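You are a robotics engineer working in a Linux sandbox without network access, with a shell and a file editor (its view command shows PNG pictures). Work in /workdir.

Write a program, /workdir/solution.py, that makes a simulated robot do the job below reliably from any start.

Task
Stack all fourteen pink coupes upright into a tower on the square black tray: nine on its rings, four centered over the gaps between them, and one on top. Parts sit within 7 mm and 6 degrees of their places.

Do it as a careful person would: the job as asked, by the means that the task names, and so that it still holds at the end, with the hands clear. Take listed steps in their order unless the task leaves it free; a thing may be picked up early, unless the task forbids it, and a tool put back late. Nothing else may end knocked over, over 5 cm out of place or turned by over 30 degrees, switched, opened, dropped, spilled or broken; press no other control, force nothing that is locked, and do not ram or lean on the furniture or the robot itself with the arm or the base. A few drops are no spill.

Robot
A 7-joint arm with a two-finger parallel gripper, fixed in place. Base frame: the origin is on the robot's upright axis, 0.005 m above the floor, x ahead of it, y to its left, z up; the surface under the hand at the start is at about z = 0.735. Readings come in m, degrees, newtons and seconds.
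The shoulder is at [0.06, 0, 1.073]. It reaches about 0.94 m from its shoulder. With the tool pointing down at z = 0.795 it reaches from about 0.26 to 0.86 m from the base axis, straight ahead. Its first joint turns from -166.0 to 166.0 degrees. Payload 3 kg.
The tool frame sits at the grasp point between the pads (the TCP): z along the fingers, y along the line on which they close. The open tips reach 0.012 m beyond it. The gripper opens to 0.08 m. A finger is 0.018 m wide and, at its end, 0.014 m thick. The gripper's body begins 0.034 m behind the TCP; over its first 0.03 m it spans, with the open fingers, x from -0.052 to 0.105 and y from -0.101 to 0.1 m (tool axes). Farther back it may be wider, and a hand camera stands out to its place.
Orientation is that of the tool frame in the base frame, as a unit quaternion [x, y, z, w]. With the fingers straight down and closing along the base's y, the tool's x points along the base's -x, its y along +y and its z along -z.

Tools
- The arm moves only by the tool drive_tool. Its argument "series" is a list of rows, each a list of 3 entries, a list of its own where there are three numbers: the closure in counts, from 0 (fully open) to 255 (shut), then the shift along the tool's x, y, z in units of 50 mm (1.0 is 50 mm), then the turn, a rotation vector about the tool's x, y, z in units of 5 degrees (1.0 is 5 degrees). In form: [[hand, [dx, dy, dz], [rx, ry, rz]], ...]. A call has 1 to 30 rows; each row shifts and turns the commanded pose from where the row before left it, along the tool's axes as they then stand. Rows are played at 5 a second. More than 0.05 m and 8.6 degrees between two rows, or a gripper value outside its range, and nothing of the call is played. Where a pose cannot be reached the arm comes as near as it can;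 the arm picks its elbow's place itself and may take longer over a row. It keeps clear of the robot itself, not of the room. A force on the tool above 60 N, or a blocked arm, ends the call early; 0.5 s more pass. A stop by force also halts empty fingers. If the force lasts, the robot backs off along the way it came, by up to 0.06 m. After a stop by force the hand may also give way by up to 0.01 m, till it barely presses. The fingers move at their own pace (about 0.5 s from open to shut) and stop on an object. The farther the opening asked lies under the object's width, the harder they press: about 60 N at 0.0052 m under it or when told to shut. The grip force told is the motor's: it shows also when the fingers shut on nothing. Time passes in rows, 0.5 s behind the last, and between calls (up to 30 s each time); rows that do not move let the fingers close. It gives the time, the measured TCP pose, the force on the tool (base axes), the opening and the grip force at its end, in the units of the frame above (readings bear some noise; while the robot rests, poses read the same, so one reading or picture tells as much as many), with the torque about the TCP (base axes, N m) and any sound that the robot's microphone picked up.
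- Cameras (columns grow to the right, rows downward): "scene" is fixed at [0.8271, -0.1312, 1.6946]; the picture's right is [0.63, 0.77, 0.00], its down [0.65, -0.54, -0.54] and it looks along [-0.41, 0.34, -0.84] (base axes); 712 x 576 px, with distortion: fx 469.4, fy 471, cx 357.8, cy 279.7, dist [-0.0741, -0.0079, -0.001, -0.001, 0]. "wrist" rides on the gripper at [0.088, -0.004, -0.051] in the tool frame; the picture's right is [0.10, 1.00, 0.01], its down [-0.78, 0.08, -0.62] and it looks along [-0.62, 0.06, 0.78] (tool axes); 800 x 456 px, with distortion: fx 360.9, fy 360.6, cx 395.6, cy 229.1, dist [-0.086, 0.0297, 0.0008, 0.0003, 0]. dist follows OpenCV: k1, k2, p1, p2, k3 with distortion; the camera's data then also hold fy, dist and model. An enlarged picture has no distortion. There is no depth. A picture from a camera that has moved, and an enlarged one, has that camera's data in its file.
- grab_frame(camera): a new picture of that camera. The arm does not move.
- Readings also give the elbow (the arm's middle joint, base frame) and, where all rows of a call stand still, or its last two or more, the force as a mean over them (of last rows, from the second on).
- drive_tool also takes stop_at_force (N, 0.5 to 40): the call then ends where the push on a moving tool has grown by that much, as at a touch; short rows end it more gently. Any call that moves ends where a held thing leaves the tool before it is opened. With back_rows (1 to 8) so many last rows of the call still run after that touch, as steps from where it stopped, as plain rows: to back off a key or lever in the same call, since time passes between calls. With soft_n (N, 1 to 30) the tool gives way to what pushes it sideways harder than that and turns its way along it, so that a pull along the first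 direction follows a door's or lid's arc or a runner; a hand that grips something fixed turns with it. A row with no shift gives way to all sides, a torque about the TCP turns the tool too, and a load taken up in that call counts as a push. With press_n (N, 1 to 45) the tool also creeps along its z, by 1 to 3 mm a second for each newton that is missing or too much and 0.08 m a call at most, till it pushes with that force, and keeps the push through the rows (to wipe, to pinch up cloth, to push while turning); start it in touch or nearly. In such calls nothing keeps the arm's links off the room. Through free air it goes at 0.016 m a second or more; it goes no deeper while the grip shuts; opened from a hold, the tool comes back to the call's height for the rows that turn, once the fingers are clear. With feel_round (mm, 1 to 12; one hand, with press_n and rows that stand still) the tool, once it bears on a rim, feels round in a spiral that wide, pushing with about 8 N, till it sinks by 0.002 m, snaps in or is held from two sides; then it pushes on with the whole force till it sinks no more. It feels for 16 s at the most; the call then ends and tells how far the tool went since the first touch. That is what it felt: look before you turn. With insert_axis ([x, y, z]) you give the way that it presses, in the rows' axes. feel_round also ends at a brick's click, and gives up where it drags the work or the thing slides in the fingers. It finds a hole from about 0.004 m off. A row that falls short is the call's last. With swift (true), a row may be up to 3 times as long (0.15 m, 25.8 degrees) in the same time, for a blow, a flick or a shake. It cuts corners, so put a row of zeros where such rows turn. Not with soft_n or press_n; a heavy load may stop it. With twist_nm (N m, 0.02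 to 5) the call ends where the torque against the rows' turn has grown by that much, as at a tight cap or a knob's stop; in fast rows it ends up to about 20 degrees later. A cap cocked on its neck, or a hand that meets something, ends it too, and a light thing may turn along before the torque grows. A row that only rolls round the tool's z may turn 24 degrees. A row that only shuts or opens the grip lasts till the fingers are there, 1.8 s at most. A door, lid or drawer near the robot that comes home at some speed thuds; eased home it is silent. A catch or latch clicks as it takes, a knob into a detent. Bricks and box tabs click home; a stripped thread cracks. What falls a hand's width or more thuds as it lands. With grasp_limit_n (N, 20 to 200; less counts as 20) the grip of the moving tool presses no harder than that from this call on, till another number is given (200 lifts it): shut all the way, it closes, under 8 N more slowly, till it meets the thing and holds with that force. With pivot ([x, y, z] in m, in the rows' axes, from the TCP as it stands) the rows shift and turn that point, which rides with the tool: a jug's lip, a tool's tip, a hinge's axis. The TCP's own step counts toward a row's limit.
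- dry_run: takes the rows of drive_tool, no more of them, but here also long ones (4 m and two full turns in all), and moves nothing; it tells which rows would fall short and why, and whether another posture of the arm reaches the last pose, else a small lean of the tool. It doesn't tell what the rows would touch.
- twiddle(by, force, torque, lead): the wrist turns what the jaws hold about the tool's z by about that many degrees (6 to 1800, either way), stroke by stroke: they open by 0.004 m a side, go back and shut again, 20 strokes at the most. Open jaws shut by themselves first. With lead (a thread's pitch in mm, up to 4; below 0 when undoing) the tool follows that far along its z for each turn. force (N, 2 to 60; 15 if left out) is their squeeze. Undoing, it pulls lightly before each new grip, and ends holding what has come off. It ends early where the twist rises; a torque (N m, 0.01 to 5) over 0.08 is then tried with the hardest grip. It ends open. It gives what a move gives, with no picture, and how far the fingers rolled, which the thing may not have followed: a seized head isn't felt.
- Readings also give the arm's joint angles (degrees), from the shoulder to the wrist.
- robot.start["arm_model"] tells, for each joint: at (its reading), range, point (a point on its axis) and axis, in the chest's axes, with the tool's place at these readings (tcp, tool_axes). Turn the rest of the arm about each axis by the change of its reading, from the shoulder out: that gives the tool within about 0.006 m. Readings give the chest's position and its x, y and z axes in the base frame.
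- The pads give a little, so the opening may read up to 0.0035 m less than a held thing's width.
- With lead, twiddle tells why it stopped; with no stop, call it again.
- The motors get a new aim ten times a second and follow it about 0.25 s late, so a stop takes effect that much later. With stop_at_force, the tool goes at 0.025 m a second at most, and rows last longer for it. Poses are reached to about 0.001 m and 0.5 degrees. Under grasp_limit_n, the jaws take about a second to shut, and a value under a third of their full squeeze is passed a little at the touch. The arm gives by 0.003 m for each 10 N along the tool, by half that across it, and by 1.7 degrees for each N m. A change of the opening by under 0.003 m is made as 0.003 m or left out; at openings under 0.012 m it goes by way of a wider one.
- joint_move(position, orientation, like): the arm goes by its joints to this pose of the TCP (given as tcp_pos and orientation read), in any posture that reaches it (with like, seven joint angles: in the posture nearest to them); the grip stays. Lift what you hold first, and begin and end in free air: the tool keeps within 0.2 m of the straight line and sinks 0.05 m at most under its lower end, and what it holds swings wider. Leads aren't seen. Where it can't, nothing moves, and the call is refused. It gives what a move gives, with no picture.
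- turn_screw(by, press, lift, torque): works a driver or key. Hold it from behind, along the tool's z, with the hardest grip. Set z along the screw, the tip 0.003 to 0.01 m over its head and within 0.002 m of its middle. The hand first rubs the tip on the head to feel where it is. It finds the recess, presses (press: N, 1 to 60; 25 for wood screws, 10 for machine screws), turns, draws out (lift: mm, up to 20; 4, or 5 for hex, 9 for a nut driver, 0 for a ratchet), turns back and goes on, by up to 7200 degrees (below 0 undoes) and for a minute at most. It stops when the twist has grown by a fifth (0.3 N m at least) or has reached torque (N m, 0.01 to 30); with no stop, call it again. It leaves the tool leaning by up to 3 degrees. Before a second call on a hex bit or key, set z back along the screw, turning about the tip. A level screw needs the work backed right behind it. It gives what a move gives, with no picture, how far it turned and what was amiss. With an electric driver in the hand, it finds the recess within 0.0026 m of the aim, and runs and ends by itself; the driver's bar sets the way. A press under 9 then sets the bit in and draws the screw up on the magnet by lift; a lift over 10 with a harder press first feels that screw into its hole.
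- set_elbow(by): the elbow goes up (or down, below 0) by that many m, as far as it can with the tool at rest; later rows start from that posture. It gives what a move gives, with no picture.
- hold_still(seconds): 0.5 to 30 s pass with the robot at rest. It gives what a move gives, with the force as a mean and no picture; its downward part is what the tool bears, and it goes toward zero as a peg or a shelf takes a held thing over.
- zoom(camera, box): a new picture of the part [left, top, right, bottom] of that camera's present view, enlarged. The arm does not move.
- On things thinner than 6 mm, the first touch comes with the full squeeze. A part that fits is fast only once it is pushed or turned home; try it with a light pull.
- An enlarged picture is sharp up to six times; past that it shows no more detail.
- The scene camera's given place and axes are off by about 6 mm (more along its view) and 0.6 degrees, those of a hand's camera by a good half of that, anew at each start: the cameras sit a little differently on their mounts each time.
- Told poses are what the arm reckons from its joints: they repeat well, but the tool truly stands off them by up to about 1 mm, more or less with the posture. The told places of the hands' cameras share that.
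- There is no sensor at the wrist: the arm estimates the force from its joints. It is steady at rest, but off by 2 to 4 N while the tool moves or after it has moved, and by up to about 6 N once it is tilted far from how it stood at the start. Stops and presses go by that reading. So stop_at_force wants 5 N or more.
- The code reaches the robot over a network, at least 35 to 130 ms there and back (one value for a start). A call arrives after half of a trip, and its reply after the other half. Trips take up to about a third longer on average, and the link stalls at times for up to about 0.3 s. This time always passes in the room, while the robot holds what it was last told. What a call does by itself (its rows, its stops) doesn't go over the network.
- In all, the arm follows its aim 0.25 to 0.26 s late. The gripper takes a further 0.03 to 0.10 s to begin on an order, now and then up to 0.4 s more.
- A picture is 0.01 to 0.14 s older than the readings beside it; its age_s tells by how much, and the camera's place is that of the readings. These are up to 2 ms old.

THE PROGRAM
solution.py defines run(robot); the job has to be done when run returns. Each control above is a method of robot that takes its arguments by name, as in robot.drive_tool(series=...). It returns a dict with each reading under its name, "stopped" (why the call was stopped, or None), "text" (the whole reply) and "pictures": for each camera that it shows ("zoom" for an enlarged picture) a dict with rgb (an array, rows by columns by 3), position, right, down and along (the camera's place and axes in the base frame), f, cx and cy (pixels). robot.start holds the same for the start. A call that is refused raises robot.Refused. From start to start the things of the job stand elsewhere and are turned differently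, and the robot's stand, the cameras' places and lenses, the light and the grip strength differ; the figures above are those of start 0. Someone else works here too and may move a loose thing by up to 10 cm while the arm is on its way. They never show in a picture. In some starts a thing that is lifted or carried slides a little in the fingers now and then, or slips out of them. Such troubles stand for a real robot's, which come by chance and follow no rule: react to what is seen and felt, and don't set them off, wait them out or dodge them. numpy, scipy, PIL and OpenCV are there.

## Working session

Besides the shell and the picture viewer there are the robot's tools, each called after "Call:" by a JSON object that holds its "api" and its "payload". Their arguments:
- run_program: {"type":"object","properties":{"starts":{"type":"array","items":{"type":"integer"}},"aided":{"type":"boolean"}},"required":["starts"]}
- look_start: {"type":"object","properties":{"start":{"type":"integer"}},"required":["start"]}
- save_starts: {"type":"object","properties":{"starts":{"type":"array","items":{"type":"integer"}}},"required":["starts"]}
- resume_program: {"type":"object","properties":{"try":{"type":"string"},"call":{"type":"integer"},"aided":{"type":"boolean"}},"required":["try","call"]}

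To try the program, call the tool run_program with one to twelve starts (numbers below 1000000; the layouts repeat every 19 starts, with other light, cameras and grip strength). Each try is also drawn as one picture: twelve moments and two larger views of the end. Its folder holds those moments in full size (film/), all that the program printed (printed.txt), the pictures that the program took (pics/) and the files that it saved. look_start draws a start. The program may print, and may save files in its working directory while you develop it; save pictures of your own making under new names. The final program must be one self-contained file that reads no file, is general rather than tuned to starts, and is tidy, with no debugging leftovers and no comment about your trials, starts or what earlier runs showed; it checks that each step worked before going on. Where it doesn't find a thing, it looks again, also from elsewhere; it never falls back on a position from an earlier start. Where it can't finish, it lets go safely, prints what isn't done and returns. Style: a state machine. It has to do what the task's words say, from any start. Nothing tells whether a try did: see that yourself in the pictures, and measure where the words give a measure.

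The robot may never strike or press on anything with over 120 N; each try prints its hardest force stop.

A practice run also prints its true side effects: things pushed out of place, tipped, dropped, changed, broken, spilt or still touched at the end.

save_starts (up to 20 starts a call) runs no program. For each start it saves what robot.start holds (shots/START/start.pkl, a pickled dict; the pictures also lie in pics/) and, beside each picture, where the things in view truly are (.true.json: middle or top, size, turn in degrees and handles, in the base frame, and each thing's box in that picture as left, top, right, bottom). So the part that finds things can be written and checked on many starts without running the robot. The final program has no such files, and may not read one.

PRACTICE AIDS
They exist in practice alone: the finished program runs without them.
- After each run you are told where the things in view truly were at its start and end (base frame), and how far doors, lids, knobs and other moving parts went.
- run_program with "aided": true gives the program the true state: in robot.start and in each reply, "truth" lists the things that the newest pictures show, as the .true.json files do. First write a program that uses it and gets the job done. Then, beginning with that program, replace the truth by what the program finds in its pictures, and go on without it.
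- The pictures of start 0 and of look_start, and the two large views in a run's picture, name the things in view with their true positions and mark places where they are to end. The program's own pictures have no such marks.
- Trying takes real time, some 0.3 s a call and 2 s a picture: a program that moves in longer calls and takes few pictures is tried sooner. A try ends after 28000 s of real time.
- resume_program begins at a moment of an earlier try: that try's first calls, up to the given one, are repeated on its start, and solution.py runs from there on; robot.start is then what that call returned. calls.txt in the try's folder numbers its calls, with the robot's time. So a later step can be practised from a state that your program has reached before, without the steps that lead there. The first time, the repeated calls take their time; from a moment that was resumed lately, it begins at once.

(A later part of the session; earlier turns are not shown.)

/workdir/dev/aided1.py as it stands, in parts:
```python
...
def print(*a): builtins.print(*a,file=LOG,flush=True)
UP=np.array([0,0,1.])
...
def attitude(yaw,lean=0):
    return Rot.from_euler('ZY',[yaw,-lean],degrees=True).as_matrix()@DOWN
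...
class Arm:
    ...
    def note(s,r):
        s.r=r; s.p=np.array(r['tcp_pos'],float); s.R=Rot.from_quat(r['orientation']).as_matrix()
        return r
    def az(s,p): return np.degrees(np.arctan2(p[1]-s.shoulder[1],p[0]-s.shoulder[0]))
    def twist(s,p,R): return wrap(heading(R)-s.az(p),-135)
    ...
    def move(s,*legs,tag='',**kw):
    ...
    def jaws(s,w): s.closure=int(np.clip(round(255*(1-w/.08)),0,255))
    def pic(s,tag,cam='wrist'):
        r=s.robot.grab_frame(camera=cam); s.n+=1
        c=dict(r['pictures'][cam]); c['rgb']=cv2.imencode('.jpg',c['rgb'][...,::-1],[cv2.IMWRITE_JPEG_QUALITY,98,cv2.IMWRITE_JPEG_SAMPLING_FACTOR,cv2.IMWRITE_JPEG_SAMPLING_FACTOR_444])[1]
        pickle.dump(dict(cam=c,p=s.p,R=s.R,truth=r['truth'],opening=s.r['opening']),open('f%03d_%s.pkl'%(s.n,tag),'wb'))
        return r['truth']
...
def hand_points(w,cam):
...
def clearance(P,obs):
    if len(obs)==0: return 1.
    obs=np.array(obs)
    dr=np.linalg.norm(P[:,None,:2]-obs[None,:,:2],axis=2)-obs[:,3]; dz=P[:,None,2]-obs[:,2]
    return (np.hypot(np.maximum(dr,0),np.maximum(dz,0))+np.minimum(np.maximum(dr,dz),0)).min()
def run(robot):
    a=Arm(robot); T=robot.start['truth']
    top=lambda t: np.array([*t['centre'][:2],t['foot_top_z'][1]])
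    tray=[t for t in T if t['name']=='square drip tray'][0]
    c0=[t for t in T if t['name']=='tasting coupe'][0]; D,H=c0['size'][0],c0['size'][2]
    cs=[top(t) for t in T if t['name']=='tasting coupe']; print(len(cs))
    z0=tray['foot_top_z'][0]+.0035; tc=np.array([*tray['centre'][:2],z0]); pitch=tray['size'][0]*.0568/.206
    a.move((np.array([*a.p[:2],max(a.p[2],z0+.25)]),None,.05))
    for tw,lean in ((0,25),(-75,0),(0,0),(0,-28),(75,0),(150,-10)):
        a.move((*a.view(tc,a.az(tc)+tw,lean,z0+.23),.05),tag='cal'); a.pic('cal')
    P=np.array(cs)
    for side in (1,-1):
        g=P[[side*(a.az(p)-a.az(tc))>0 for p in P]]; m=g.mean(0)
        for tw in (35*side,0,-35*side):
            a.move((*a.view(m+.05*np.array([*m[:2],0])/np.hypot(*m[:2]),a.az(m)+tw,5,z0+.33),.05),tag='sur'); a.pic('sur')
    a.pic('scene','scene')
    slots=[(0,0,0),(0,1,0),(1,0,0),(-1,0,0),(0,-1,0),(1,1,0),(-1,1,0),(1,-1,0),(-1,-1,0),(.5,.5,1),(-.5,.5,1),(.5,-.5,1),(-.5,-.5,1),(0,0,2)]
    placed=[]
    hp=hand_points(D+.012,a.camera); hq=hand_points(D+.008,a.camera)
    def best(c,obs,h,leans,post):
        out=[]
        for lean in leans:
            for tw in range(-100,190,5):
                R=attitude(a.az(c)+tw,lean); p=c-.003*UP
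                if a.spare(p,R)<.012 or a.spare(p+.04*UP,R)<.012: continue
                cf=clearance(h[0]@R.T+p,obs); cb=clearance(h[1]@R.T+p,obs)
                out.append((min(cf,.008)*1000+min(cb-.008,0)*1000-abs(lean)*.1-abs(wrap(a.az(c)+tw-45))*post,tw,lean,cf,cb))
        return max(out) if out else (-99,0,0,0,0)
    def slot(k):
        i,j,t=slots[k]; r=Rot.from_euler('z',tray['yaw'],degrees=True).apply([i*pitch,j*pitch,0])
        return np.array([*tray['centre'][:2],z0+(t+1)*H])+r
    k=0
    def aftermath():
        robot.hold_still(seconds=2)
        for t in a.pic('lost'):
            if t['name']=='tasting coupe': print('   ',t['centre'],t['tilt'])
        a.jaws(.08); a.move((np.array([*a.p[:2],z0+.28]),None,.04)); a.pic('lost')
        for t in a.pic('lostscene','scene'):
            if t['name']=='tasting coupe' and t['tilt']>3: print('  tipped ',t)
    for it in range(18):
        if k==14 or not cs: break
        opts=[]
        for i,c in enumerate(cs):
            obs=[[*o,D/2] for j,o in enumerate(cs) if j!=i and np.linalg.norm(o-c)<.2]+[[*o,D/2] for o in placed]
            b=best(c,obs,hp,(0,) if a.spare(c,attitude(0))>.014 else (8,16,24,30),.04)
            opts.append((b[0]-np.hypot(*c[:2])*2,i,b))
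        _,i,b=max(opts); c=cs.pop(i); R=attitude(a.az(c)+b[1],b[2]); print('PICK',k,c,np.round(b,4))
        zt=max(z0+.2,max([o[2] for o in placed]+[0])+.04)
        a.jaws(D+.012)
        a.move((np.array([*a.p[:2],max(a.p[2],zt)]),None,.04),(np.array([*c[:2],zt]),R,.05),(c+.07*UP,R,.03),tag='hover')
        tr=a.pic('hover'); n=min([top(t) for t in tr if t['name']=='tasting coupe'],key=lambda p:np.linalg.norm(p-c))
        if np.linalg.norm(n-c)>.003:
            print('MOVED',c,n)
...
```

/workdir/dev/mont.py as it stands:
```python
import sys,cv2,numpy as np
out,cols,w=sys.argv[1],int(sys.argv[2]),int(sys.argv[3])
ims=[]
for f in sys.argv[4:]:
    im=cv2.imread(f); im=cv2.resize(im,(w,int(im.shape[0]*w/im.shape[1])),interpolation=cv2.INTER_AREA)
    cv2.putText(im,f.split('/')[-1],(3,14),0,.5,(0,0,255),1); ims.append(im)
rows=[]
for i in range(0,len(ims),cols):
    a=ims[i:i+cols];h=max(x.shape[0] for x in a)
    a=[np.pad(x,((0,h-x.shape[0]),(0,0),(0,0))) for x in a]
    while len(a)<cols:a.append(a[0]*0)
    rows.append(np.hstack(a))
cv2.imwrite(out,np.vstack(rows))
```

```bash
cd /workdir; grep -v "^    \[" runs/004_start13/log.txt | sed -n '33,56p' | cut -c1-170; cat > dev/an2.py <<'E'
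import glob,pickle,re,numpy as np,sys,ast
for d in sorted(glob.glob('runs/00[34]_*')):
    try: L=open(d+'/log.txt').read().split('\n')
    except: L=open(d+'/printed.txt').read().split('\n')
    tr=pickle.load(open(d+'/f013_scene.pkl','rb'))['truth']; D=[t for t in tr if 'drip' in t['name']][0]['size'][0]*54/206
    o=[]
    for i,l in enumerate(L):
        if l.startswith('touch'):
            g=lambda x: np.array(max(ast.literal_eval(x[x.rfind('[(['):]),key=lambda v:v[0][2])[0])
            op,f=map(float,re.search(r'op (\S+) (\S+)',l).groups())
            m=np.linalg.norm((g(L[i+1])-g(l))[:2])
            o.append('%.1f%s'%((D-op)*1000,'*%d'%m if m>1.5 else ''))
    print(d[9:],'%.1f'%(D*1000),f,' '.join(o))
E
python3 dev/an2.py
```

```text
shut t 54.7 err [ 0.7 -0.4  0. ] [-0.1 -0.2  0.5] F [1.6, -0.5, -0.7] op 0.0604 18.9 [] [([-0.0, -1.0, -36.0], 0)]
PLACE [7.9961 5.     0.     0.029  0.0295]
lift t 56.2 err [-0.1  0.  -0.3] [ 0.  0. -0.] F [2.1, -0.1, -1.0] op 0.0604 18.8 [] [([-0.0, -1.0, -37.0], 0)]
carry t 58.0 err [ 0.4  0.5 -0.2] [-0.2 -0.1 -0.2] F [1.5, 0.8, -2.0] op 0.0604 19.1 [] [([-0.0, -1.0, -36.0], 0)]
lower t 60.2 err [ 0.2  0.5 -0.2] [-0.   0.1 -0.1] F [1.1, -0.1, -0.2] op 0.0604 18.7 [] [([-0.0, -1.0, -36.0], 0)]
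touch t 62.3 err [-0.1 -0.2  7.6] [-0.   0.1 -0.1] F [0.3, -1.2, -0.4] op 0.0604 18.6 ["stopped in row 7: the force on the tool changed by as much as was asked; the comma
open t 63.2 err [0. 0. 0.] [ 0. -0. -0.] F [0.6, -0.9, -0.7] op 0.0705 0.0 [] [([-1.0, -1.0, -37.0], 0)]
up t 64.8 err [-0.5 -0.5 -0.4] [ 0.  -0.1 -0.1] F [2.1, 1.1, -0.6] op 0.0705 0.0 [] [([-0.0, -0.0, -117.0], 0)]
RESULT 1 [-0.9 -1.   0.5] 0
PICK 2 [0.101 0.604 0.832] [ 7.9553e+00 -4.0000e+01  0.0000e+00  1.8000e-02  3.1400e-02]
hover t 67.4 err [ 176.6 -132.3   50.1] [ 0.1  0.  -0.7] F [0.9, -0.2, 0.1] op 0.0745 0.2 ['out of reach, approached as far as the arm can: row 8 (row 8: joint 1 at its e
low t 68.3 err [ 175.9 -132.6   99.7] [ 0.1  0.  -0.7] F [1.8, -0.5, -0.3] op 0.0745 0.0 ['out of reach, approached as far as the arm can: row 1 (row 1: joint 1 at its en
down t 69.8 err [ 175.1 -132.   122.8] [ 0.1  0.  -0.7] F [2.2, -0.9, -0.5] op 0.0745 0.1 ['out of reach, approached as far as the arm can: row 1 (row 1: joint 1 at its e
shut t 75.2 err [ 0.1  0.  -0.9] [-0. -0. -0.] F [1.1, -0.6, -0.1] op 0.0 48.7 [] []
PLACE [7.7911e+00 5.5000e+01 0.0000e+00 1.0700e-02 3.1000e-02]
lift t 76.0 err [-0.2  0.   0.4] [-0. -0. -0.] F [0.6, -0.7, -0.5] op 0.0 48.5 [] []
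carry t 78.2 err [-1.5 -1.  -0.6] [ 0.5 -0.2 -0.2] F [1.2, 1.3, -1.2] op 0.0 48.6 [] []
LOST
 t 82.2 err [0.6 1.  0.3] [-0.3  0.2  0.2] F [1.4, 1.6, -1.0] op 0.08 0.0 [] []
PICK 2 [ 0.605 -0.03   0.832] [7.9256e+00 5.0000e+01 0.0000e+00 9.0000e-03 3.1000e-02]
hover t 85.0 err [-0.2  0.2 -0.8] [ 0.1  0.2 -0.2] F [2.6, 1.2, 1.0] op 0.074 0.2 [] [([0.0, -0.0, -108.0], 0)]
low t 86.3 err [-0.4  0.2 -0.2] [ 0.1  0.2 -0.2] F [0.3, -0.5, 0.3] op 0.074 0.0 [] [([0.0, -0.0, -59.0], 0)]
down t 87.4 err [ 0.3 -0.3  0.5] [-0.2 -0.3  0.4] F [2.4, 0.2, 2.2] op 0.074 0.1 [] [([-0.0, 0.0, -36.0], 0)]
shut t 89.2 err [0. 0. 0.] [-0. -0.  0.] F [2.4, 0.0, 2.1] op 0.0606 18.6 [] [([-0.0, -1.0, -36.0], 0)]
start1 60.0 16.5 2.0 1.2 0.8*2 1.6 0.4 1.2 1.2 1.6 0.8 2.0 0.8*2 0.4 1.2 2.0
start12 60.0 22.4 0.2 0.6 0.2 0.6 0.2 0.6 0.2 1.3 0.2 0.2*3 0.2 1.7 1.7 0.2
start7 57.7 20.0 0.4 0.4 1.0 1.9 1.9 1.9 0.4 0.4 0.7 1.9 0.4 0.4 0.4 0.7
start10 54.5 17.9 0.9 1.2 0.1 0.9 0.9 0.1 0.9 0.9 1.2 0.5 1.2 0.5 1.6 0.1
start11 55.6 18.5 0.2*4 1.8 1.8 1.0*2 0.4 0.2 0.2 0.8 1.6*11 0.2 1.6*6 0.8 1.2 1.6
start13 61.3 18.2 1.5 0.9 0.7 0.9 0.6 0.2 0.7 1.2 0.9 2.1 0.7 0.6
start14 61.3 16.6 1.1 0.5 1.5 0.2 1.1 1.1 1.1 1.5 1.1 1.1 2.1 0.2 1.1 1.1
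start16 55.6 19.9 0.8 0.8 1.1 2.1 1.9 0.5 1.3 1.1 0.5 0.5 0.5 1.6 1.9 0.8
start2 57.4 20.2 0.9 0.7 0.7 0.3 0.3 1.4 0.9 0.7 0.5*4 0.9 1.2 0.5 1.2 1.1
start3 60.6 18.1 0.1 0.1 0.8 0.5 1.1*5 0.5 0.5*5 0.1 0.8*11 0.1 0.8*4 0.5*5 2.0 1.1
start4 54.0 19.6 0.2 0.5 1.2 0.2 0.5 0.2 1.5 0.2 0.2 1.9 0.2 0.2 0.2 1.9
start5 59.2 17.0 0.2 1.7 0.2 0.2 0.2 0.2 0.2*6 1.2 0.9*5 0.2*4 0.7 0.7 1.2
start6 59.0 18.0 1.9 0.7 1.6 0.2 0.7 0.2*2 1.2 1.9 0.2 0.4 1.4 1.4 0.2 0.9
start8 54.5 17.6 0.1 0.4 1.8 0.4 0.8 1.1 0.4 1.5 0.1 1.1 0.8 0.8*5 0.4*4 1.5
start9 58.5 19.2 1.2 1.2 0.3 1.9 0.3 0.3 0.3 1.9 1.9 1.9 0.3 1.9 0.6 0.3
```

```bash
cd /workdir; python3 - <<'E'
s=open('dev/aided1.py').read()
head=s[:s.index('def run(robot):')]
open('dev/head.py','w').write(head)
open('solution.py','w').write(head+'''
def run(robot):
    a=Arm(robot); T=robot.start['truth']
    top=lambda t: np.array([*t['centre'][:2],t['centre'][2]+t['size'][2]/2])
    tray=[t for t in T if t['name']=='square drip tray'][0]
    c0=[t for t in T if t['name']=='tasting coupe'][0]; D,H=c0['size'][0],c0['size'][2]
    cs=[top(t) for t in T if t['name']=='tasting coupe']
    z0=tray['foot_top_z'][0]+.004; g=np.array([*tray['centre'][:2],z0+H])
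    h=hand_points(D+.012,a.camera)
    o=[]
    for i,c in enumerate(cs):
        for tw in range(-45,45,5):
            R=attitude(a.az(c)+tw); o.append((min(.012,clearance(h[0]@R.T+c-.005*UP,[[*q,D/2] for j,q in enumerate(cs) if j!=i]))-.01*np.hypot(*c[:2]),i,tw))
    _,i,tw=max(o); c=cs[i]; R=attitude(a.az(c)+tw)
    a.jaws(D+.012); a.move((c+.15*UP,R,.05),(c+.02*UP,R,.03)); a.move((c-.006*UP,R,.008)); a.jaws(0); a.move((a.p,a.R,1),grasp_limit_n=20)
    a.move((c+.1*UP,R,.02),(g+.1*UP,attitude(45),.04),(g+.002*UP,None,.02)); a.move((g-.015*UP,None,.002),stop_at_force=5)
    a.jaws(D+.012); a.move((a.p,a.R,1)); a.move((g+.1*UP,None,.02)); a.pic('a')
    for b in ([150,270,300,400],[470,280,620,410]): robot.zoom(camera='wrist',box=b)
    def cur():
        t=min([t for t in a.r['truth'] if t['name']=='tasting coupe'],key=lambda t:np.linalg.norm(top(t)-g)); return top(t),t['tilt'],t['yaw']
    a.move((g+.03*UP,None,.02))
    rng=np.random.default_rng(0)
    for it in range(120):
        dep=[-.002,.001,.003,.006,.008,.011][it%6]
        c,tilt,yw=cur()
        if tilt>3: print('TIPPED'); a.pic('tipped'); break
        y=rng.uniform(15,75); R=attitude(y)
        a.jaws(D+.012); a.move((c+.02*UP,R,.02),(c+.015*UP,R,.01),(c-dep*UP,R,.008))
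        a.jaws(0); a.move((a.p,a.R,1),grasp_limit_n=20); op=a.r['opening']
        a.move((a.p+.01*UP,R,.01),(g+(.005-dep)*UP,R,.01))
        a.move((g-(.01+dep)*UP,R,.002),stop_at_force=5); c1=cur(); op2=a.r['opening']
        a.jaws(D+.008); a.move((a.p,a.R,1)); c2=cur()
        if np.linalg.norm(c2[0]-c1[0])>.0025: a.pic('stuck%d'%it)
        a.move((g+.025*UP,None,.01)); c3=cur()
        print('EXP',dep,round((yw-y)%360),op,op2,round((c1[0]-g)[2],4),c1[1],round(1000*np.linalg.norm(c2[0]-c1[0]),1),round(1000*np.linalg.norm(c3[0]-c2[0]),1),a.r['joint angles'])
    a.move((g+.2*UP,attitude(-20),.03))
    for k in range(3):
        a.move((np.array([.65,0,1.0]),attitude(40),.05)); print('J',a.r['joint angles'])
        a.move((np.array([.1,.6,1.0]),attitude(30),.05)); print('J',a.r['joint angles'])
        a.move((g+.2*UP,attitude(-20),.05)); print('J',a.r['joint angles'],a.r['time_s'],a.p)
        if k==0: r=robot.set_elbow(by=0.2)
        else:
            j=a.r['joint angles']; r=robot.joint_move(position=a.r['tcp_pos'],orientation=a.r['orientation'],like=[a.az(a.p),0,0,j[3],0,j[5],-a.twist(a.p,a.R)])
        a.note(r); print('J after',r['text'])
''')
E
```

```text
(no output)
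```

Call:
{"api": "run_program", "payload": {"starts": [3,5,11], "aided": true}}

```text
start 3: the program ran to its end; ended at 1065 s after 754 calls; force stops 1, the hardest at 60 N; side effects: none; picture: runs/005_start3/film.png
truly, at the start (base frame, m): square drip tray middle [0.33, 0.365, 0.742], turned -50.0 degrees; tasting coupe middle [0.046, 0.748, 0.78], turned 107.0 degrees; tasting coupe middle [-0.02, 0.669, 0.78], turned -99.0 degrees; tasting coupe middle [0.101, 0.679, 0.78], turned -7.0 degrees; tasting coupe middle [0.045, 0.609, 0.78], turned 109.0 degrees; tasting coupe middle [0.147, 0.6, 0.78], turned -23.0 degrees; tasting coupe middle [0.116, 0.504, 0.78], turned 163.0 degrees; tasting coupe middle [0.199, 0.545, 0.78], turned 67.0 degrees; tasting coupe middle [0.518, 0.245, 0.78], turned 173.0 degrees; tasting coupe middle [0.461, 0.173, 0.78], turned -79.0 degrees; tasting coupe middle [0.572, 0.158, 0.78], turned -14.0 degrees; tasting coupe middle [0.514, 0.093, 0.78], turned 115.0 degrees; tasting coupe middle [0.603, 0.08, 0.78], turned -77.0 degrees; tasting coupe middle [0.575, 0.013, 0.78], turned -128.0 degrees; tasting coupe middle [0.677, 0.029, 0.78], turned -138.0 degrees; serving tray middle [0.555, 0.111, 0.742], turned -55.0 degrees
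truly, at the end (base frame, m): square drip tray middle [0.33, 0.365, 0.742], turned -50.0 degrees; tasting coupe middle [0.046, 0.748, 0.78], turned 107.0 degrees; tasting coupe middle [-0.02, 0.669, 0.78], turned -99.0 degrees; tasting coupe middle [0.101, 0.679, 0.78], turned -7.0 degrees; tasting coupe middle [0.045, 0.609, 0.78], turned 109.0 degrees; tasting coupe middle [0.147, 0.6, 0.78], turned -23.0 degrees; tasting coupe middle [0.116, 0.504, 0.78], turned 163.0 degrees; tasting coupe middle [0.199, 0.545, 0.78], turned 67.0 degrees; tasting coupe middle [0.518, 0.245, 0.78], turned 173.0 degrees; tasting coupe middle [0.331, 0.365, 0.779], turned -65.0 degrees; tasting coupe middle [0.572, 0.158, 0.78], turned -14.0 degrees; tasting coupe middle [0.514, 0.093, 0.78], turned 115.0 degrees; tasting coupe middle [0.603, 0.08, 0.78], turned -77.0 degrees; tasting coupe middle [0.575, 0.013, 0.78], turned -128.0 degrees; tasting coupe middle [0.677, 0.029, 0.78], turned -138.0 degrees; gold z letter middle [0.345, 0.583, 0.774], turned -44.0 degrees

start 5: the program ran to its end; ended at 128 s after 74 calls; force stops 0; side effects: none; picture: runs/005_start5/film.png
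truly, at the start (base frame, m): square drip tray middle [0.392, 0.353, 0.753], turned -43.0 degrees; tasting coupe middle [0.11, 0.68, 0.79], turned 68.0 degrees; tasting coupe middle [0.091, 0.603, 0.79], turned -107.0 degrees; tasting coupe middle [0.188, 0.644, 0.79], turned -139.0 degrees; tasting coupe middle [0.149, 0.558, 0.79], turned 10.0 degrees; tasting coupe middle [0.224, 0.574, 0.79], turned -53.0 degrees; tasting coupe middle [0.227, 0.48, 0.79], turned 108.0 degrees; tasting coupe middle [0.315, 0.519, 0.79], turned 150.0 degrees; tasting coupe middle [0.558, 0.236, 0.79], turned -25.0 degrees; tasting coupe middle [0.545, 0.164, 0.79], turned 176.0 degrees; tasting coupe middle [0.619, 0.183, 0.79], turned -76.0 degrees; tasting coupe middle [0.599, 0.104, 0.79], turned -139.0 degrees; tasting coupe middle [0.699, 0.134, 0.79], turned 129.0 degrees; tasting coupe middle [0.663, 0.07, 0.79], turned -14.0 degrees; tasting coupe middle [0.761, 0.091, 0.79], turned 59.0 degrees; serving tray middle [0.625, 0.136, 0.753], turned -39.0 degrees
truly, at the end (base frame, m): square drip tray middle [0.392, 0.353, 0.753], turned -43.0 degrees; tasting coupe middle [0.11, 0.68, 0.79], turned 68.0 degrees; tasting coupe middle [0.091, 0.603, 0.79], turned -107.0 degrees; tasting coupe middle [0.188, 0.644, 0.79], turned -139.0 degrees; tasting coupe middle [0.149, 0.558, 0.79], turned 10.0 degrees; tasting coupe middle [0.224, 0.574, 0.79], turned -53.0 degrees; tasting coupe middle [0.363, 0.371, 0.789], turned 68.0 degrees; tasting coupe middle [0.315, 0.519, 0.79], turned 150.0 degrees; tasting coupe middle [0.558, 0.236, 0.79], turned -25.0 degrees; tasting coupe middle [0.545, 0.164, 0.79], turned 176.0 degrees; tasting coupe middle [0.619, 0.183, 0.79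], turned -76.0 degrees; tasting coupe middle [0.599, 0.104, 0.79], turned -139.0 degrees; tasting coupe middle [0.699, 0.134, 0.79], turned 129.0 degrees; tasting coupe middle [0.663, 0.07, 0.79], turned -14.0 degrees; tasting coupe middle [0.761, 0.091, 0.79], turned 59.0 degrees; pink tube middle [0.602, 0.382, 0.783], turned -97.0 degrees

start 11: the program ran to its end; ended at 1135 s after 744 calls; force stops 0; side effects: none; picture: runs/005_start11/film.png
truly, at the start (base frame, m): square drip tray middle [0.444, 0.344, 0.739], turned -52.0 degrees; tasting coupe middle [0.132, 0.724, 0.774], turned -158.0 degrees; tasting coupe middle [0.11, 0.656, 0.774], turned 37.0 degrees; tasting coupe middle [0.204, 0.675, 0.774], turned 42.0 degrees; tasting coupe middle [0.186, 0.604, 0.774], turned 87.0 degrees; tasting coupe middle [0.277, 0.6, 0.774], turned -61.0 degrees; tasting coupe middle [0.252, 0.538, 0.774], turned 14.0 degrees; tasting coupe middle [0.354, 0.547, 0.774], turned 52.0 degrees; tasting coupe middle [0.596, 0.198, 0.774], turned -74.0 degrees; tasting coupe middle [0.57, 0.112, 0.774], turned -9.0 degrees; tasting coupe middle [0.647, 0.14, 0.774], turned -42.0 degrees; tasting coupe middle [0.623, 0.069, 0.774], turned -140.0 degrees; tasting coupe middle [0.702, 0.089, 0.774], turned 55.0 degrees; tasting coupe middle [0.69, 0.003, 0.774], turned -106.0 degrees; tasting coupe middle [0.778, -0.008, 0.774], turned 97.0 degrees; gold z letter middle [0.508, 0.579, 0.768], turned -36.0 degrees
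truly, at the end (base frame, m): square drip tray middle [0.444, 0.345, 0.739], turned -52.0 degrees; tasting coupe middle [0.132, 0.724, 0.774], turned -158.0 degrees; tasting coupe middle [0.11, 0.656, 0.774], turned 37.0 degrees; tasting coupe middle [0.204, 0.675, 0.774], turned 42.0 degrees; tasting coupe middle [0.186, 0.604, 0.774], turned 87.0 degrees; tasting coupe middle [0.277, 0.6, 0.774], turned -61.0 degrees; tasting coupe middle [0.444, 0.344, 0.774], turned -48.0 degrees; tasting coupe middle [0.354, 0.547, 0.774], turned 52.0 degrees; tasting coupe middle [0.596, 0.198, 0.774], turned -74.0 degrees; tasting coupe middle [0.57, 0.112, 0.774], turned -9.0 degrees; tasting coupe middle [0.647, 0.14, 0.774], turned -42.0 degrees; tasting coupe middle [0.623, 0.069, 0.774], turned -140.0 degrees; tasting coupe middle [0.702, 0.089, 0.774], turned 55.0 degrees; tasting coupe middle [0.69, 0.003, 0.774], turned -106.0 degrees; tasting coupe middle [0.778, -0.008, 0.774], turned 97.0 degrees; pink tube middle [0.649, 0.323, 0.771], turned -15.0 degrees
```

```bash
cd /workdir; for d in runs/005_*; do echo $d; grep TIPPED $d/log.txt; grep EXP $d/log.txt | awk '{n[$2]++; o[$2]+=$4; if($8>2||$9>2) s[$2]=s[$2]" ("$3","$4","$8","$9")"} END{for(k in n) print k,n[k],o[k]/n[k],s[k]}' | sort -n; done; grep -E "^J|^joint angles|^tcp_pos" runs/005_start3/log.txt; ls runs/005_*/ | grep stuck
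```

```text
runs/005_start11
-0.002 20 0.05472 
0.001 20 0.05504 
0.003 20 0.05481 
0.006 20 0.05515 
0.008 20 0.05516 
0.011 20 0.0552 
runs/005_start3
-0.002 20 0.059755 
0.001 20 0.059845  (224,0.0586,4.2,25.0) (232,0.0598,3.0,26.0)
0.003 20 0.05976  (245,0.0601,4.1,13.6) (188,0.0586,4.1,25.0) (258,0.0589,5.4,9.5) (278,0.0595,5.4,9.5)
0.006 20 0.060015  (225,0.0586,4.1,25.0)
0.008 20 0.059945  (241,0.0586,5.0,1.7) (223,0.0592,5.0,9.4) (220,0.0598,3.2,0.0)
0.011 20 0.05996 
runs/005_start5
TIPPED
-0.002 2 0.0575 
0.001 2 0.0586  (8,0.0585,6.8,14.6)
0.003 1 0.058 
0.006 1 0.0587 
0.008 1 0.0595 
0.011 1 0.0595 
J [8.8, 11.4, -9.1, 114.9, 2.3, 53.9, -41.4]
J [50.5, 16.8, 38.1, 111.7, -12.4, 55.9, 64.7]
J [30.1, -13.3, 22.8, 140.6, 6.8, 51.6, 68.0] 1042.9 [0.3314 0.3646 1.0189]
J after time_s: 1043.8
tcp_pos: [0.3313, 0.3653, 1.0186]
joint angles: [30.0, -13.1, 23.0, 140.4, 6.4, 51.7, 68.3]
J [7.9, 11.6, -8.5, 114.6, 2.4, 54.1, -42.0]
J [53.0, 16.7, 35.1, 111.4, -11.6, 55.5, 64.0]
J [33.2, -13.0, 20.2, 140.5, 5.7, 51.7, 69.1] 1053.9 [0.3292 0.3664 1.0187]
J after time_s: 1055.1
tcp_pos: [0.3291, 0.3669, 1.0185]
joint angles: [51.6, -12.1, 2.2, 140.6, 0.6, 51.4, 73.1]
J [29.4, 13.3, -30.9, 114.4, 8.6, 54.6, -46.0]
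J [71.8, 14.2, 15.1, 111.7, -4.4, 54.9, 59.5]
J [52.3, -12.3, 1.0, 140.7, 0.3, 51.4, 73.0] 1063.8 [0.3315 0.3645 1.019 ]
J after time_s: 1064.6
tcp_pos: [0.3311, 0.3654, 1.0188]
joint angles: [52.3, -12.2, 1.2, 140.6, 0.1, 51.4, 73.2]
f002_stuck20.pkl
f003_stuck25.pkl
f004_stuck26.pkl
f005_stuck27.pkl
f006_stuck28.pkl
f007_stuck32.pkl
f008_stuck76.pkl
f009_stuck79.pkl
f010_stuck92.pkl
f011_stuck94.pkl
f002_stuck7.pkl
```

```bash
cd /workdir; ls runs/005_start3/pics/*.png | tr '\n' ' '; cd runs/005_start3/pics; python3 /workdir/dev/mont.py /workdir/dev/m.png 2 700 $(ls *zoom.png) $(ls *wrist.png | sed -n '3p;4p;5p;7p'); cd ..; grep EXP log.txt | sed -n '19,35p' | cut -d'[' -f1; grep -n -B8 "force on the tool [^c]\|60 N" log.txt | cut -c1-200 | head -24
```

```text
runs/005_start3/pics/000_scene.png runs/005_start3/pics/000_wrist.png runs/005_start3/pics/010_wrist.png runs/005_start3/pics/011_zoom.png runs/005_start3/pics/012_zoom.png runs/005_start3/pics/165_wrist.png runs/005_start3/pics/200_wrist.png runs/005_start3/pics/208_wrist.png runs/005_start3/pics/215_wrist.png runs/005_start3/pics/223_wrist.png runs/005_start3/pics/250_wrist.png runs/005_start3/pics/530_wrist.png runs/005_start3/pics/550_wrist.png runs/005_start3/pics/632_wrist.png runs/005_start3/pics/645_wrist.png EXP -0.002 230 0.0595 0.0595 -0.0005 0 1.0 0.0 
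EXP 0.001 222 0.0592 0.0592 -0.0005 1 0.0 0.0 
EXP 0.003 245 0.0601 0.0601 -0.0005 0 4.1 13.6 
EXP 0.006 240 0.0608 0.0608 0.0005 1 1.4 0.0 
EXP 0.008 207 0.0608 0.0608 -0.0005 0 0.0 0.0 
EXP 0.011 208 0.0608 0.0608 -0.0005 1 0.0 0.0 
EXP -0.002 210 0.0605 0.0605 -0.0005 0 1.0 0.0 
EXP 0.001 224 0.0586 0.0586 0.0005 1 4.2 25.0 
EXP 0.003 188 0.0586 0.0586 0.0005 1 4.1 25.0 
EXP 0.006 225 0.0586 0.0586 0.0005 2 4.1 25.0 
EXP 0.008 241 0.0586 0.0586 0.0005 2 5.0 1.7 
EXP 0.011 227 0.0589 0.0592 0.0005 1 1.0 0.0 
EXP -0.002 225 0.0586 0.0586 -0.0005 0 0.0 0.0 
EXP 0.001 243 0.0605 0.0605 -0.0005 0 0.0 0.0 
EXP 0.003 258 0.0589 0.0589 -0.0005 0 5.4 9.5 
EXP 0.006 221 0.0598 0.0598 -0.0005 0 0.0 0.0 
EXP 0.008 232 0.0605 0.0605 -0.0005 0 0.0 0.0 
703- t 852.1 err [-0.3  0.6  0.9] [0.3 0.  0.3] F [0.0, -0.2, 2.2] op 0.0732 0.0 [] [([0.0, -1.0, -34.0], 0)]
704- t 853.5 err [ 0.  -0.1  0.1] [-0.  0. -0.] F [0.3, -0.2, 1.9] op 0.0598 17.6 [] [([0.0, -1.0, -34.0], 0)]
705- t 854.7 err [ 0.8 -0.8 -0.3] [ 0.1  0.1 -0.2] F [-0.8, -0.8, -0.2] op 0.0598 18.0 [] [([0.0, -0.0, -34.0], 0)]
706- t 856.2 err [ 0.5 -0.3 10.4] [ 0.3  0.  -0.2] F [-1.3, 0.9, 0.3] op 0.0598 18.1 ["stopped in row 5: the force on the tool changed by as much as was asked; the commanded pose now lies on the row's
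707- t 857.2 err [0.1 0.2 0. ] [-0.2  0.4  0. ] F [-1.1, 0.7, -0.9] op 0.0688 0.1 [] [([0.0, -1.0, -34.0], 0)]
708- t 858.6 err [-0.9 -0.1  0. ] [-0. -0. -0.] F [1.3, -1.1, -0.3] op 0.0688 0.0 [] [([2.0, -1.0, -65.0], 0)]
709-EXP 0.006 232 0.0598 0.0598 -0.0005 0 1.0 0.0 [22.9, 11.6, 28.5, 146.0, -12.6, 24.6, -1.7]
710- t 860.6 err [ 0.7  0.6 -0.5] [-0.3 -0.1  0.3] F [-1.9, 0.1, 2.2] op 0.0728 0.0 [] [([-1.0, -1.0, -31.0], 0)]
711: t 861.7 err [-0.5 -0.5  0.7] [-0.   0.1 -0. ] F [-1.4, -0.6, 0.4] op 0.0592 13.2 ['stops so far: 1, the hardest at 60 N', 'stopped in row 1: the force on the tool passed its limit at 60 N (the re
712: t 862.9 err [ 0.5  0.7 -0.4] [ 0.1  0.  -0.1] F [-0.6, 0.0, -0.5] op 0.0589 18.7 ['stops so far: 1, the hardest at 60 N'] [([-1.0, -1.0, -35.0], 0)]
713: t 864.2 err [ 0.2  1.  12.4] [ 0.1  0.  -0.1] F [-0.4, 0.1, -0.1] op 0.0589 19.1 ['stops so far: 1, the hardest at 60 N', "stopped in row 4: the force on the tool changed by as much as was asked;
714: t 865.6 err [0.1 0.  0. ] [0. 0. 0.] F [-0.3, 0.0, 0.1] op 0.0688 0.0 ['stops so far: 1, the hardest at 60 N'] [([-1.0, -1.0, -34.0], 0)]
715: t 866.9 err [ 0.4 -0.3  0.5] [0. 0. 0.] F [-0.1, -1.9, -1.1] op 0.0688 0.1 ['stops so far: 1, the hardest at 60 N'] [([-1.0, 0.0, -66.0], 0)]
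716-EXP 0.008 251 0.0592 0.0589 -0.0005 0 0.0 0.0 [26.3, 11.2, 25.2, 146.1, -11.5, 24.2, 18.0]
717: t 868.9 err [-0.3 -0.4 -0.5] [0.1 0.  0.1] F [2.3, 0.1, 1.4] op 0.0728 0.0 ['stops so far: 1, the hardest at 60 N'] [([0.0, 0.0, -28.0], 0)]
718: t 870.1 err [0.  0.  0.1] [-0. -0. -0.] F [2.2, -0.1, 1.3] op 0.0608 18.1 ['stops so far: 1, the hardest at 60 N'] [([0.0, 0.0, -28.0], 0)]
719: t 871.3 err [0.5 0.3 0.2] [0.1 0.  0.1] F [1.4, 0.1, 1.2] op 0.0608 17.8 ['stops so far: 1, the hardest at 60 N'] [([1.0, 1.0, -28.0], 0)]
720: t 872.9 err [-0.5 -0.3  9.2] [-0.3 -0.2  0. ] F [0.6, -0.3, 1.7] op 0.0608 17.9 ['stops so far: 1, the hardest at 60 N', "stopped in row 5: the force on the tool changed by as much as was asked; 
721: t 874.2 err [0. 0. 0.] [-0. -0.  0.] F [0.7, 0.1, 1.1] op 0.0688 0.0 ['stops so far: 1, the hardest at 60 N'] [([1.0, 0.0, -28.0], 0)]
722: t 875.6 err [ 0.2 -0.3 -0.3] [-0. -0.  0.] F [0.3, 1.2, 1.5] op 0.0688 0.1 ['stops so far: 1, the hardest at 60 N'] [([-0.0, 0.0, -65.0], 0)]
723-EXP 0.011 268 0.0608 0.0608 -0.0005 0 0.0 0.0 [29.5, 11.1, 22.4, 146.0, -11.2, 24.3, 32.7]
724: t 877.8 err [-0.3  0.4  0. ] [0.  0.  0.1] F [0.7, 1.0, 1.3] op 0.0728 0.0 ['stops so far: 1, the hardest at 60 N'] [([0.0, -0.0, -41.0], 0)]
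725: t 879.1 err [ 0.  -0.1  0. ] [ 0.  0. -0.] F [0.7, 0.9, 1.4] op 0.0601 17.6 ['stops so far: 1, the hardest at 60 N'] [([0.0, -0.0, -41.0], 0)]
726: t 880.3 err [-0.2  0.2 -0.5] [0.  0.  0.1] F [0.6, 1.1, 2.3] op 0.0601 17.7 ['stops so far: 1, the hardest at 60 N'] [([0.0, -0.0, -40.0], 0)]
```

View /workdir/dev/m.png

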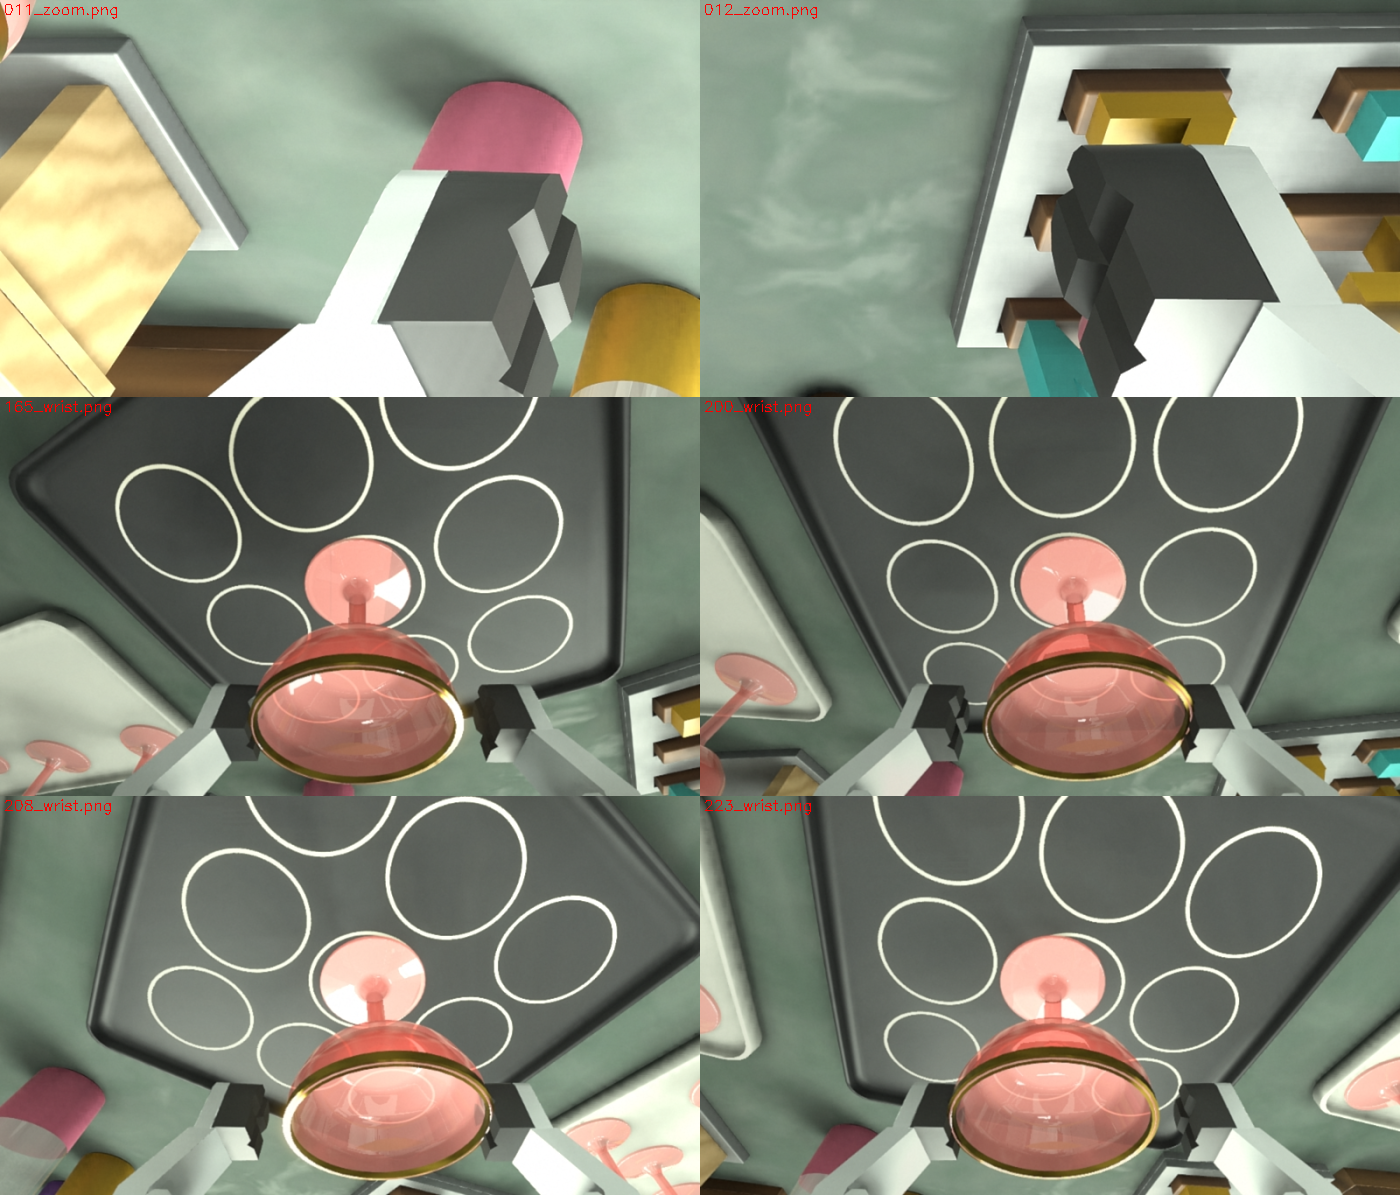

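```bash
cd /workdir; cat dev/head.py > solution.py; cat >> solution.py <<'E'
def run(robot):
    a=Arm(robot); T=robot.start['truth']
    top=lambda t: np.array([*t['centre'][:2],t['centre'][2]+t['size'][2]/2])
    tray=[t for t in T if t['name']=='square drip tray'][0]
    c0=[t for t in T if t['name']=='tasting coupe'][0]; D,H=c0['size'][0],c0['size'][2]
    cs=[top(t) for t in T if t['name']=='tasting coupe']
    z0=tray['foot_top_z'][0]+.004; g=np.array([*tray['centre'][:2],z0+H])
    h=hand_points(D+.012,a.camera)
    o=[]
    for i,c in enumerate(cs):
        for tw in range(-45,45,5):
            R=attitude(a.az(c)+tw); o.append((min(.012,clearance(h[0]@R.T+c-.005*UP,[[*q,D/2] for j,q in enumerate(cs) if j!=i]))-.01*np.hypot(*c[:2]),i,tw))
    _,i,tw=max(o); c=cs[i]; R=attitude(a.az(c)+tw)
    a.jaws(D+.012); a.move((c+.15*UP,R,.05),(c+.02*UP,R,.03)); a.move((c-.011*UP,R,.008)); a.jaws(0); a.move((a.p,a.R,1),grasp_limit_n=20)
    a.move((c+.1*UP,R,.02),(g+.1*UP,attitude(45),.04),(g-.004*UP,None,.02)); a.move((g-.02*UP,None,.002),stop_at_force=5)
    a.jaws(D+.012); a.move((a.p,a.R,1)); a.move((g+.1*UP,None,.02)); a.pic('a')
    def cur():
        t=min([t for t in a.r['truth'] if t['name']=='tasting coupe'],key=lambda t:np.linalg.norm(top(t)-g)); return top(t),t['tilt'],t['yaw']
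    a.move((g+.03*UP,None,.02))
    rng=np.random.default_rng(int(D*1e4))
    for it in range(500):
        dep=[-.005,-.002,.003,.006,.009,.012,.015][it%7]; mode=int(rng.integers(3))
        c,tilt,yw=cur()
        if tilt>3:
            a.note(robot.hold_still(seconds=3)); c,tilt,yw=cur()
        if tilt>15: print('TIPPED'); a.pic('tipped'); break
        y=rng.uniform(30,60); R=attitude(y); c=c+R@[rng.normal()*.0007,rng.normal()*.0005,rng.uniform(-.001,.001)]
        a.jaws(D+.012); a.move((c+.015*UP,R,.01),(c-dep*UP,R,.008))
        a.jaws(0); r=a.move((a.p,a.R,1),grasp_limit_n=20); op=a.r['opening']; bang=int(bool(r['stopped']))
        a.move((a.p+.008*UP,R,.01),(a.p+[.03,0,.008],attitude(y+20),.03),(g+(.005-dep)*UP,R,.03))
        off=cur()[0]-a.p
        if mode==2: a.move((g-off+.0003*UP,R,.002))
        else: a.move((g-off-.01*UP,R,.002),stop_at_force=5)
        if mode==1: a.move((a.p+.001*UP,None,1))
        c1=cur(); dd=(c1[0]-a.p)[2]
        a.jaws(D+.008); a.move((a.p,a.R,1)); c2=cur(); fix=-1; tl=0
        if np.linalg.norm(c2[0]-c1[0])>.0025:
            fix=int(rng.integers(4)); p=a.p.copy(); side=R[:,1]*np.sign((c2[0]-c1[0])@R[:,1])
            if fix==0: a.note(robot.hold_still(seconds=4))
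            if fix==1: a.move((p-.003*UP,None,.001))
            if fix==2: a.move((p-.004*side,None,.004))
            if fix==3: a.jaws(0); a.move((a.p,a.R,1)); a.jaws(D+.008); a.move((a.p,a.R,1))
            tl=cur()[1]
        c2b=cur()
        a.move((g+.02*UP,None,.01)); c3=cur()
        print('EXP',dep,mode,round((yw-y)%30),op,round(dd,4),c1[1],round(1000*np.linalg.norm(c2[0]-c1[0]),1),fix,tl,round(1000*np.linalg.norm(c3[0]-c2b[0]),1),bang)
        for k in range(4):
            if cur()[0][2]-g[2]>.004 and cur()[1]<15:
                a.note(robot.hold_still(seconds=5)); print('WAIT',cur(),a.p)
E
cp solution.py dev/exp2.py; cat > dev/an3.py <<'E'
import glob,sys,numpy as np
A=[]
for d in sorted(glob.glob(sys.argv[1])):
    L=open(d+'/log.txt').read().split('\n')
    E=np.array([l.split()[1:] for l in L if l.startswith('EXP')],float); A.append(E)
    print(d,len(E),(E[:,6]>2.5).sum(),'tipped' if 'TIPPED' in L else '',sum('left the tool' in l for l in L),sum(l.startswith('WAIT') for l in L))
E=np.vstack(A); bad=(E[:,6]>2.5)|(E[:,9]>2.5)
for dep in np.unique(E[:,0]):
    m=E[:,0]==dep
    print(dep,m.sum(),[(int(bad[m&(E[:,1]==k)].sum()),int((m&(E[:,1]==k)).sum())) for k in np.unique(E[:,1])],'bang',E[m,10].sum(),'tilt',E[m,5].mean().round(2),E[m,5].max())
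np.set_printoptions(suppress=True,linewidth=200)
for r in E[bad][np.argsort(E[bad][:,7])][:60]: print(' '.join('%g'%v for v in r))
E
```

```text
(no output)
```

Call:
{"api": "run_program", "payload": {"starts": [3,5,8], "aided": true}}

```text
start 3: the program ran to its end; ended at 363 s after 255 calls; force stops 0; side effects: ct coupe8 is still touched; picture: runs/006_start3/film.png
truly, at the start (base frame, m): square drip tray middle [0.33, 0.365, 0.742], turned -50.0 degrees; tasting coupe middle [0.046, 0.748, 0.78], turned 107.0 degrees; tasting coupe middle [-0.02, 0.669, 0.78], turned -99.0 degrees; tasting coupe middle [0.101, 0.679, 0.78], turned -7.0 degrees; tasting coupe middle [0.045, 0.609, 0.78], turned 109.0 degrees; tasting coupe middle [0.147, 0.6, 0.78], turned -23.0 degrees; tasting coupe middle [0.116, 0.504, 0.78], turned 163.0 degrees; tasting coupe middle [0.199, 0.545, 0.78], turned 67.0 degrees; tasting coupe middle [0.518, 0.245, 0.78], turned 173.0 degrees; tasting coupe middle [0.461, 0.173, 0.78], turned -79.0 degrees; tasting coupe middle [0.572, 0.158, 0.78], turned -14.0 degrees; tasting coupe middle [0.514, 0.093, 0.78], turned 115.0 degrees; tasting coupe middle [0.603, 0.08, 0.78], turned -77.0 degrees; tasting coupe middle [0.575, 0.013, 0.78], turned -128.0 degrees; tasting coupe middle [0.677, 0.029, 0.78], turned -138.0 degrees; serving tray middle [0.555, 0.111, 0.742], turned -55.0 degrees
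truly, at the end (base frame, m): square drip tray middle [0.33, 0.365, 0.742], turned -50.0 degrees; tasting coupe middle [0.046, 0.748, 0.78], turned 107.0 degrees; tasting coupe middle [-0.02, 0.669, 0.78], turned -99.0 degrees; tasting coupe middle [0.101, 0.679, 0.78], turned -7.0 degrees; tasting coupe middle [0.045, 0.609, 0.78], turned 109.0 degrees; tasting coupe middle [0.147, 0.6, 0.78], turned -23.0 degrees; tasting coupe middle [0.116, 0.504, 0.78], turned 163.0 degrees; tasting coupe middle [0.199, 0.545, 0.78], turned 67.0 degrees; tasting coupe middle [0.518, 0.245, 0.78], turned 173.0 degrees; tasting coupe middle [0.319, 0.378, 0.785], turned -100.0 degrees; tasting coupe middle [0.572, 0.158, 0.78], turned -14.0 degrees; tasting coupe middle [0.603, 0.08, 0.78], turned -77.0 degrees; tasting coupe middle [0.575, 0.013, 0.78], turned -128.0 degrees; tasting coupe middle [0.677, 0.029, 0.78], turned -138.0 degrees; gold z letter middle [0.345, 0.583, 0.774], turned -44.0 degrees; pink tube middle [0.556, 0.396, 0.773], turned -79.0 degrees

start 5: the program ran to its end; ended at 438 s after 252 calls; force stops 0; side effects: ct coupe5 is still touched; picture: runs/006_start5/film.png
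truly, at the start (base frame, m): square drip tray middle [0.392, 0.353, 0.753], turned -43.0 degrees; tasting coupe middle [0.11, 0.68, 0.79], turned 68.0 degrees; tasting coupe middle [0.091, 0.603, 0.79], turned -107.0 degrees; tasting coupe middle [0.188, 0.644, 0.79], turned -139.0 degrees; tasting coupe middle [0.149, 0.558, 0.79], turned 10.0 degrees; tasting coupe middle [0.224, 0.574, 0.79], turned -53.0 degrees; tasting coupe middle [0.227, 0.48, 0.79], turned 108.0 degrees; tasting coupe middle [0.315, 0.519, 0.79], turned 150.0 degrees; tasting coupe middle [0.558, 0.236, 0.79], turned -25.0 degrees; tasting coupe middle [0.545, 0.164, 0.79], turned 176.0 degrees; tasting coupe middle [0.619, 0.183, 0.79], turned -76.0 degrees; tasting coupe middle [0.599, 0.104, 0.79], turned -139.0 degrees; tasting coupe middle [0.699, 0.134, 0.79], turned 129.0 degrees; tasting coupe middle [0.663, 0.07, 0.79], turned -14.0 degrees; tasting coupe middle [0.761, 0.091, 0.79], turned 59.0 degrees; serving tray middle [0.625, 0.136, 0.753], turned -39.0 degrees
truly, at the end (base frame, m): square drip tray middle [0.392, 0.353, 0.753], turned -43.0 degrees; tasting coupe middle [0.11, 0.68, 0.79], turned 68.0 degrees; tasting coupe middle [0.091, 0.603, 0.79], turned -107.0 degrees; tasting coupe middle [0.188, 0.644, 0.79], turned -139.0 degrees; tasting coupe middle [0.149, 0.558, 0.79], turned 10.0 degrees; tasting coupe middle [0.224, 0.574, 0.79], turned -53.0 degrees; tasting coupe middle [0.378, 0.363, 0.814], turned 59.0 degrees; tasting coupe middle [0.315, 0.519, 0.79], turned 150.0 degrees; tasting coupe middle [0.558, 0.236, 0.79], turned -25.0 degrees; tasting coupe middle [0.545, 0.164, 0.79], turned 176.0 degrees; tasting coupe middle [0.619, 0.183, 0.79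], turned -76.0 degrees; tasting coupe middle [0.599, 0.104, 0.79], turned -139.0 degrees; tasting coupe middle [0.699, 0.134, 0.79], turned 129.0 degrees; tasting coupe middle [0.663, 0.07, 0.79], turned -14.0 degrees; tasting coupe middle [0.761, 0.091, 0.79], turned 59.0 degrees; pink tube middle [0.602, 0.382, 0.783], turned -97.0 degrees

start 8: the program ran to its end; ended at 1298 s after 870 calls; force stops 0; side effects: none; picture: runs/006_start8/film.png
truly, at the start (base frame, m): square drip tray middle [0.494, 0.509, 0.748], turned -38.0 degrees; tasting coupe middle [0.164, 0.782, 0.782], turned 51.0 degrees; tasting coupe middle [0.148, 0.685, 0.782], turned -110.0 degrees; tasting coupe middle [0.246, 0.742, 0.782], turned -124.0 degrees; tasting coupe middle [0.247, 0.621, 0.782], turned 113.0 degrees; tasting coupe middle [0.31, 0.657, 0.782], turned -2.0 degrees; tasting coupe middle [0.311, 0.571, 0.782], turned -114.0 degrees; tasting coupe middle [0.39, 0.627, 0.782], turned 39.0 degrees; tasting coupe middle [0.621, 0.396, 0.782], turned 130.0 degrees; tasting coupe middle [0.617, 0.305, 0.782], turned -49.0 degrees; tasting coupe middle [0.686, 0.329, 0.782], turned -42.0 degrees; tasting coupe middle [0.679, 0.247, 0.782], turned -67.0 degrees; tasting coupe middle [0.764, 0.263, 0.782], turned -32.0 degrees; tasting coupe middle [0.728, 0.199, 0.782], turned 89.0 degrees; tasting coupe middle [0.829, 0.208, 0.782], turned -144.0 degrees; serving tray middle [0.251, 0.674, 0.748], turned -38.0 degrees
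truly, at the end (base frame, m): square drip tray middle [0.494, 0.509, 0.748], turned -38.0 degrees; tasting coupe middle [0.164, 0.782, 0.782], turned 51.0 degrees; tasting coupe middle [0.148, 0.685, 0.782], turned -110.0 degrees; tasting coupe middle [0.246, 0.742, 0.782], turned -124.0 degrees; tasting coupe middle [0.247, 0.621, 0.782], turned 113.0 degrees; tasting coupe middle [0.31, 0.657, 0.782], turned -2.0 degrees; tasting coupe middle [0.507, 0.456, 0.772], turned -138.0 degrees; tasting coupe middle [0.39, 0.627, 0.782], turned 39.0 degrees; tasting coupe middle [0.621, 0.396, 0.782], turned 130.0 degrees; tasting coupe middle [0.617, 0.305, 0.782], turned -49.0 degrees; tasting coupe middle [0.686, 0.329, 0.782], turned -42.0 degrees; tasting coupe middle [0.679, 0.247, 0.782], turned -67.0 degrees; tasting coupe middle [0.764, 0.263, 0.782], turned -32.0 degrees; tasting coupe middle [0.728, 0.199, 0.782], turned 89.0 degrees; tasting coupe middle [0.829, 0.208, 0.782], turned -144.0 degrees; gold z letter middle [0.438, 0.698, 0.779], turned -39.0 degrees
```

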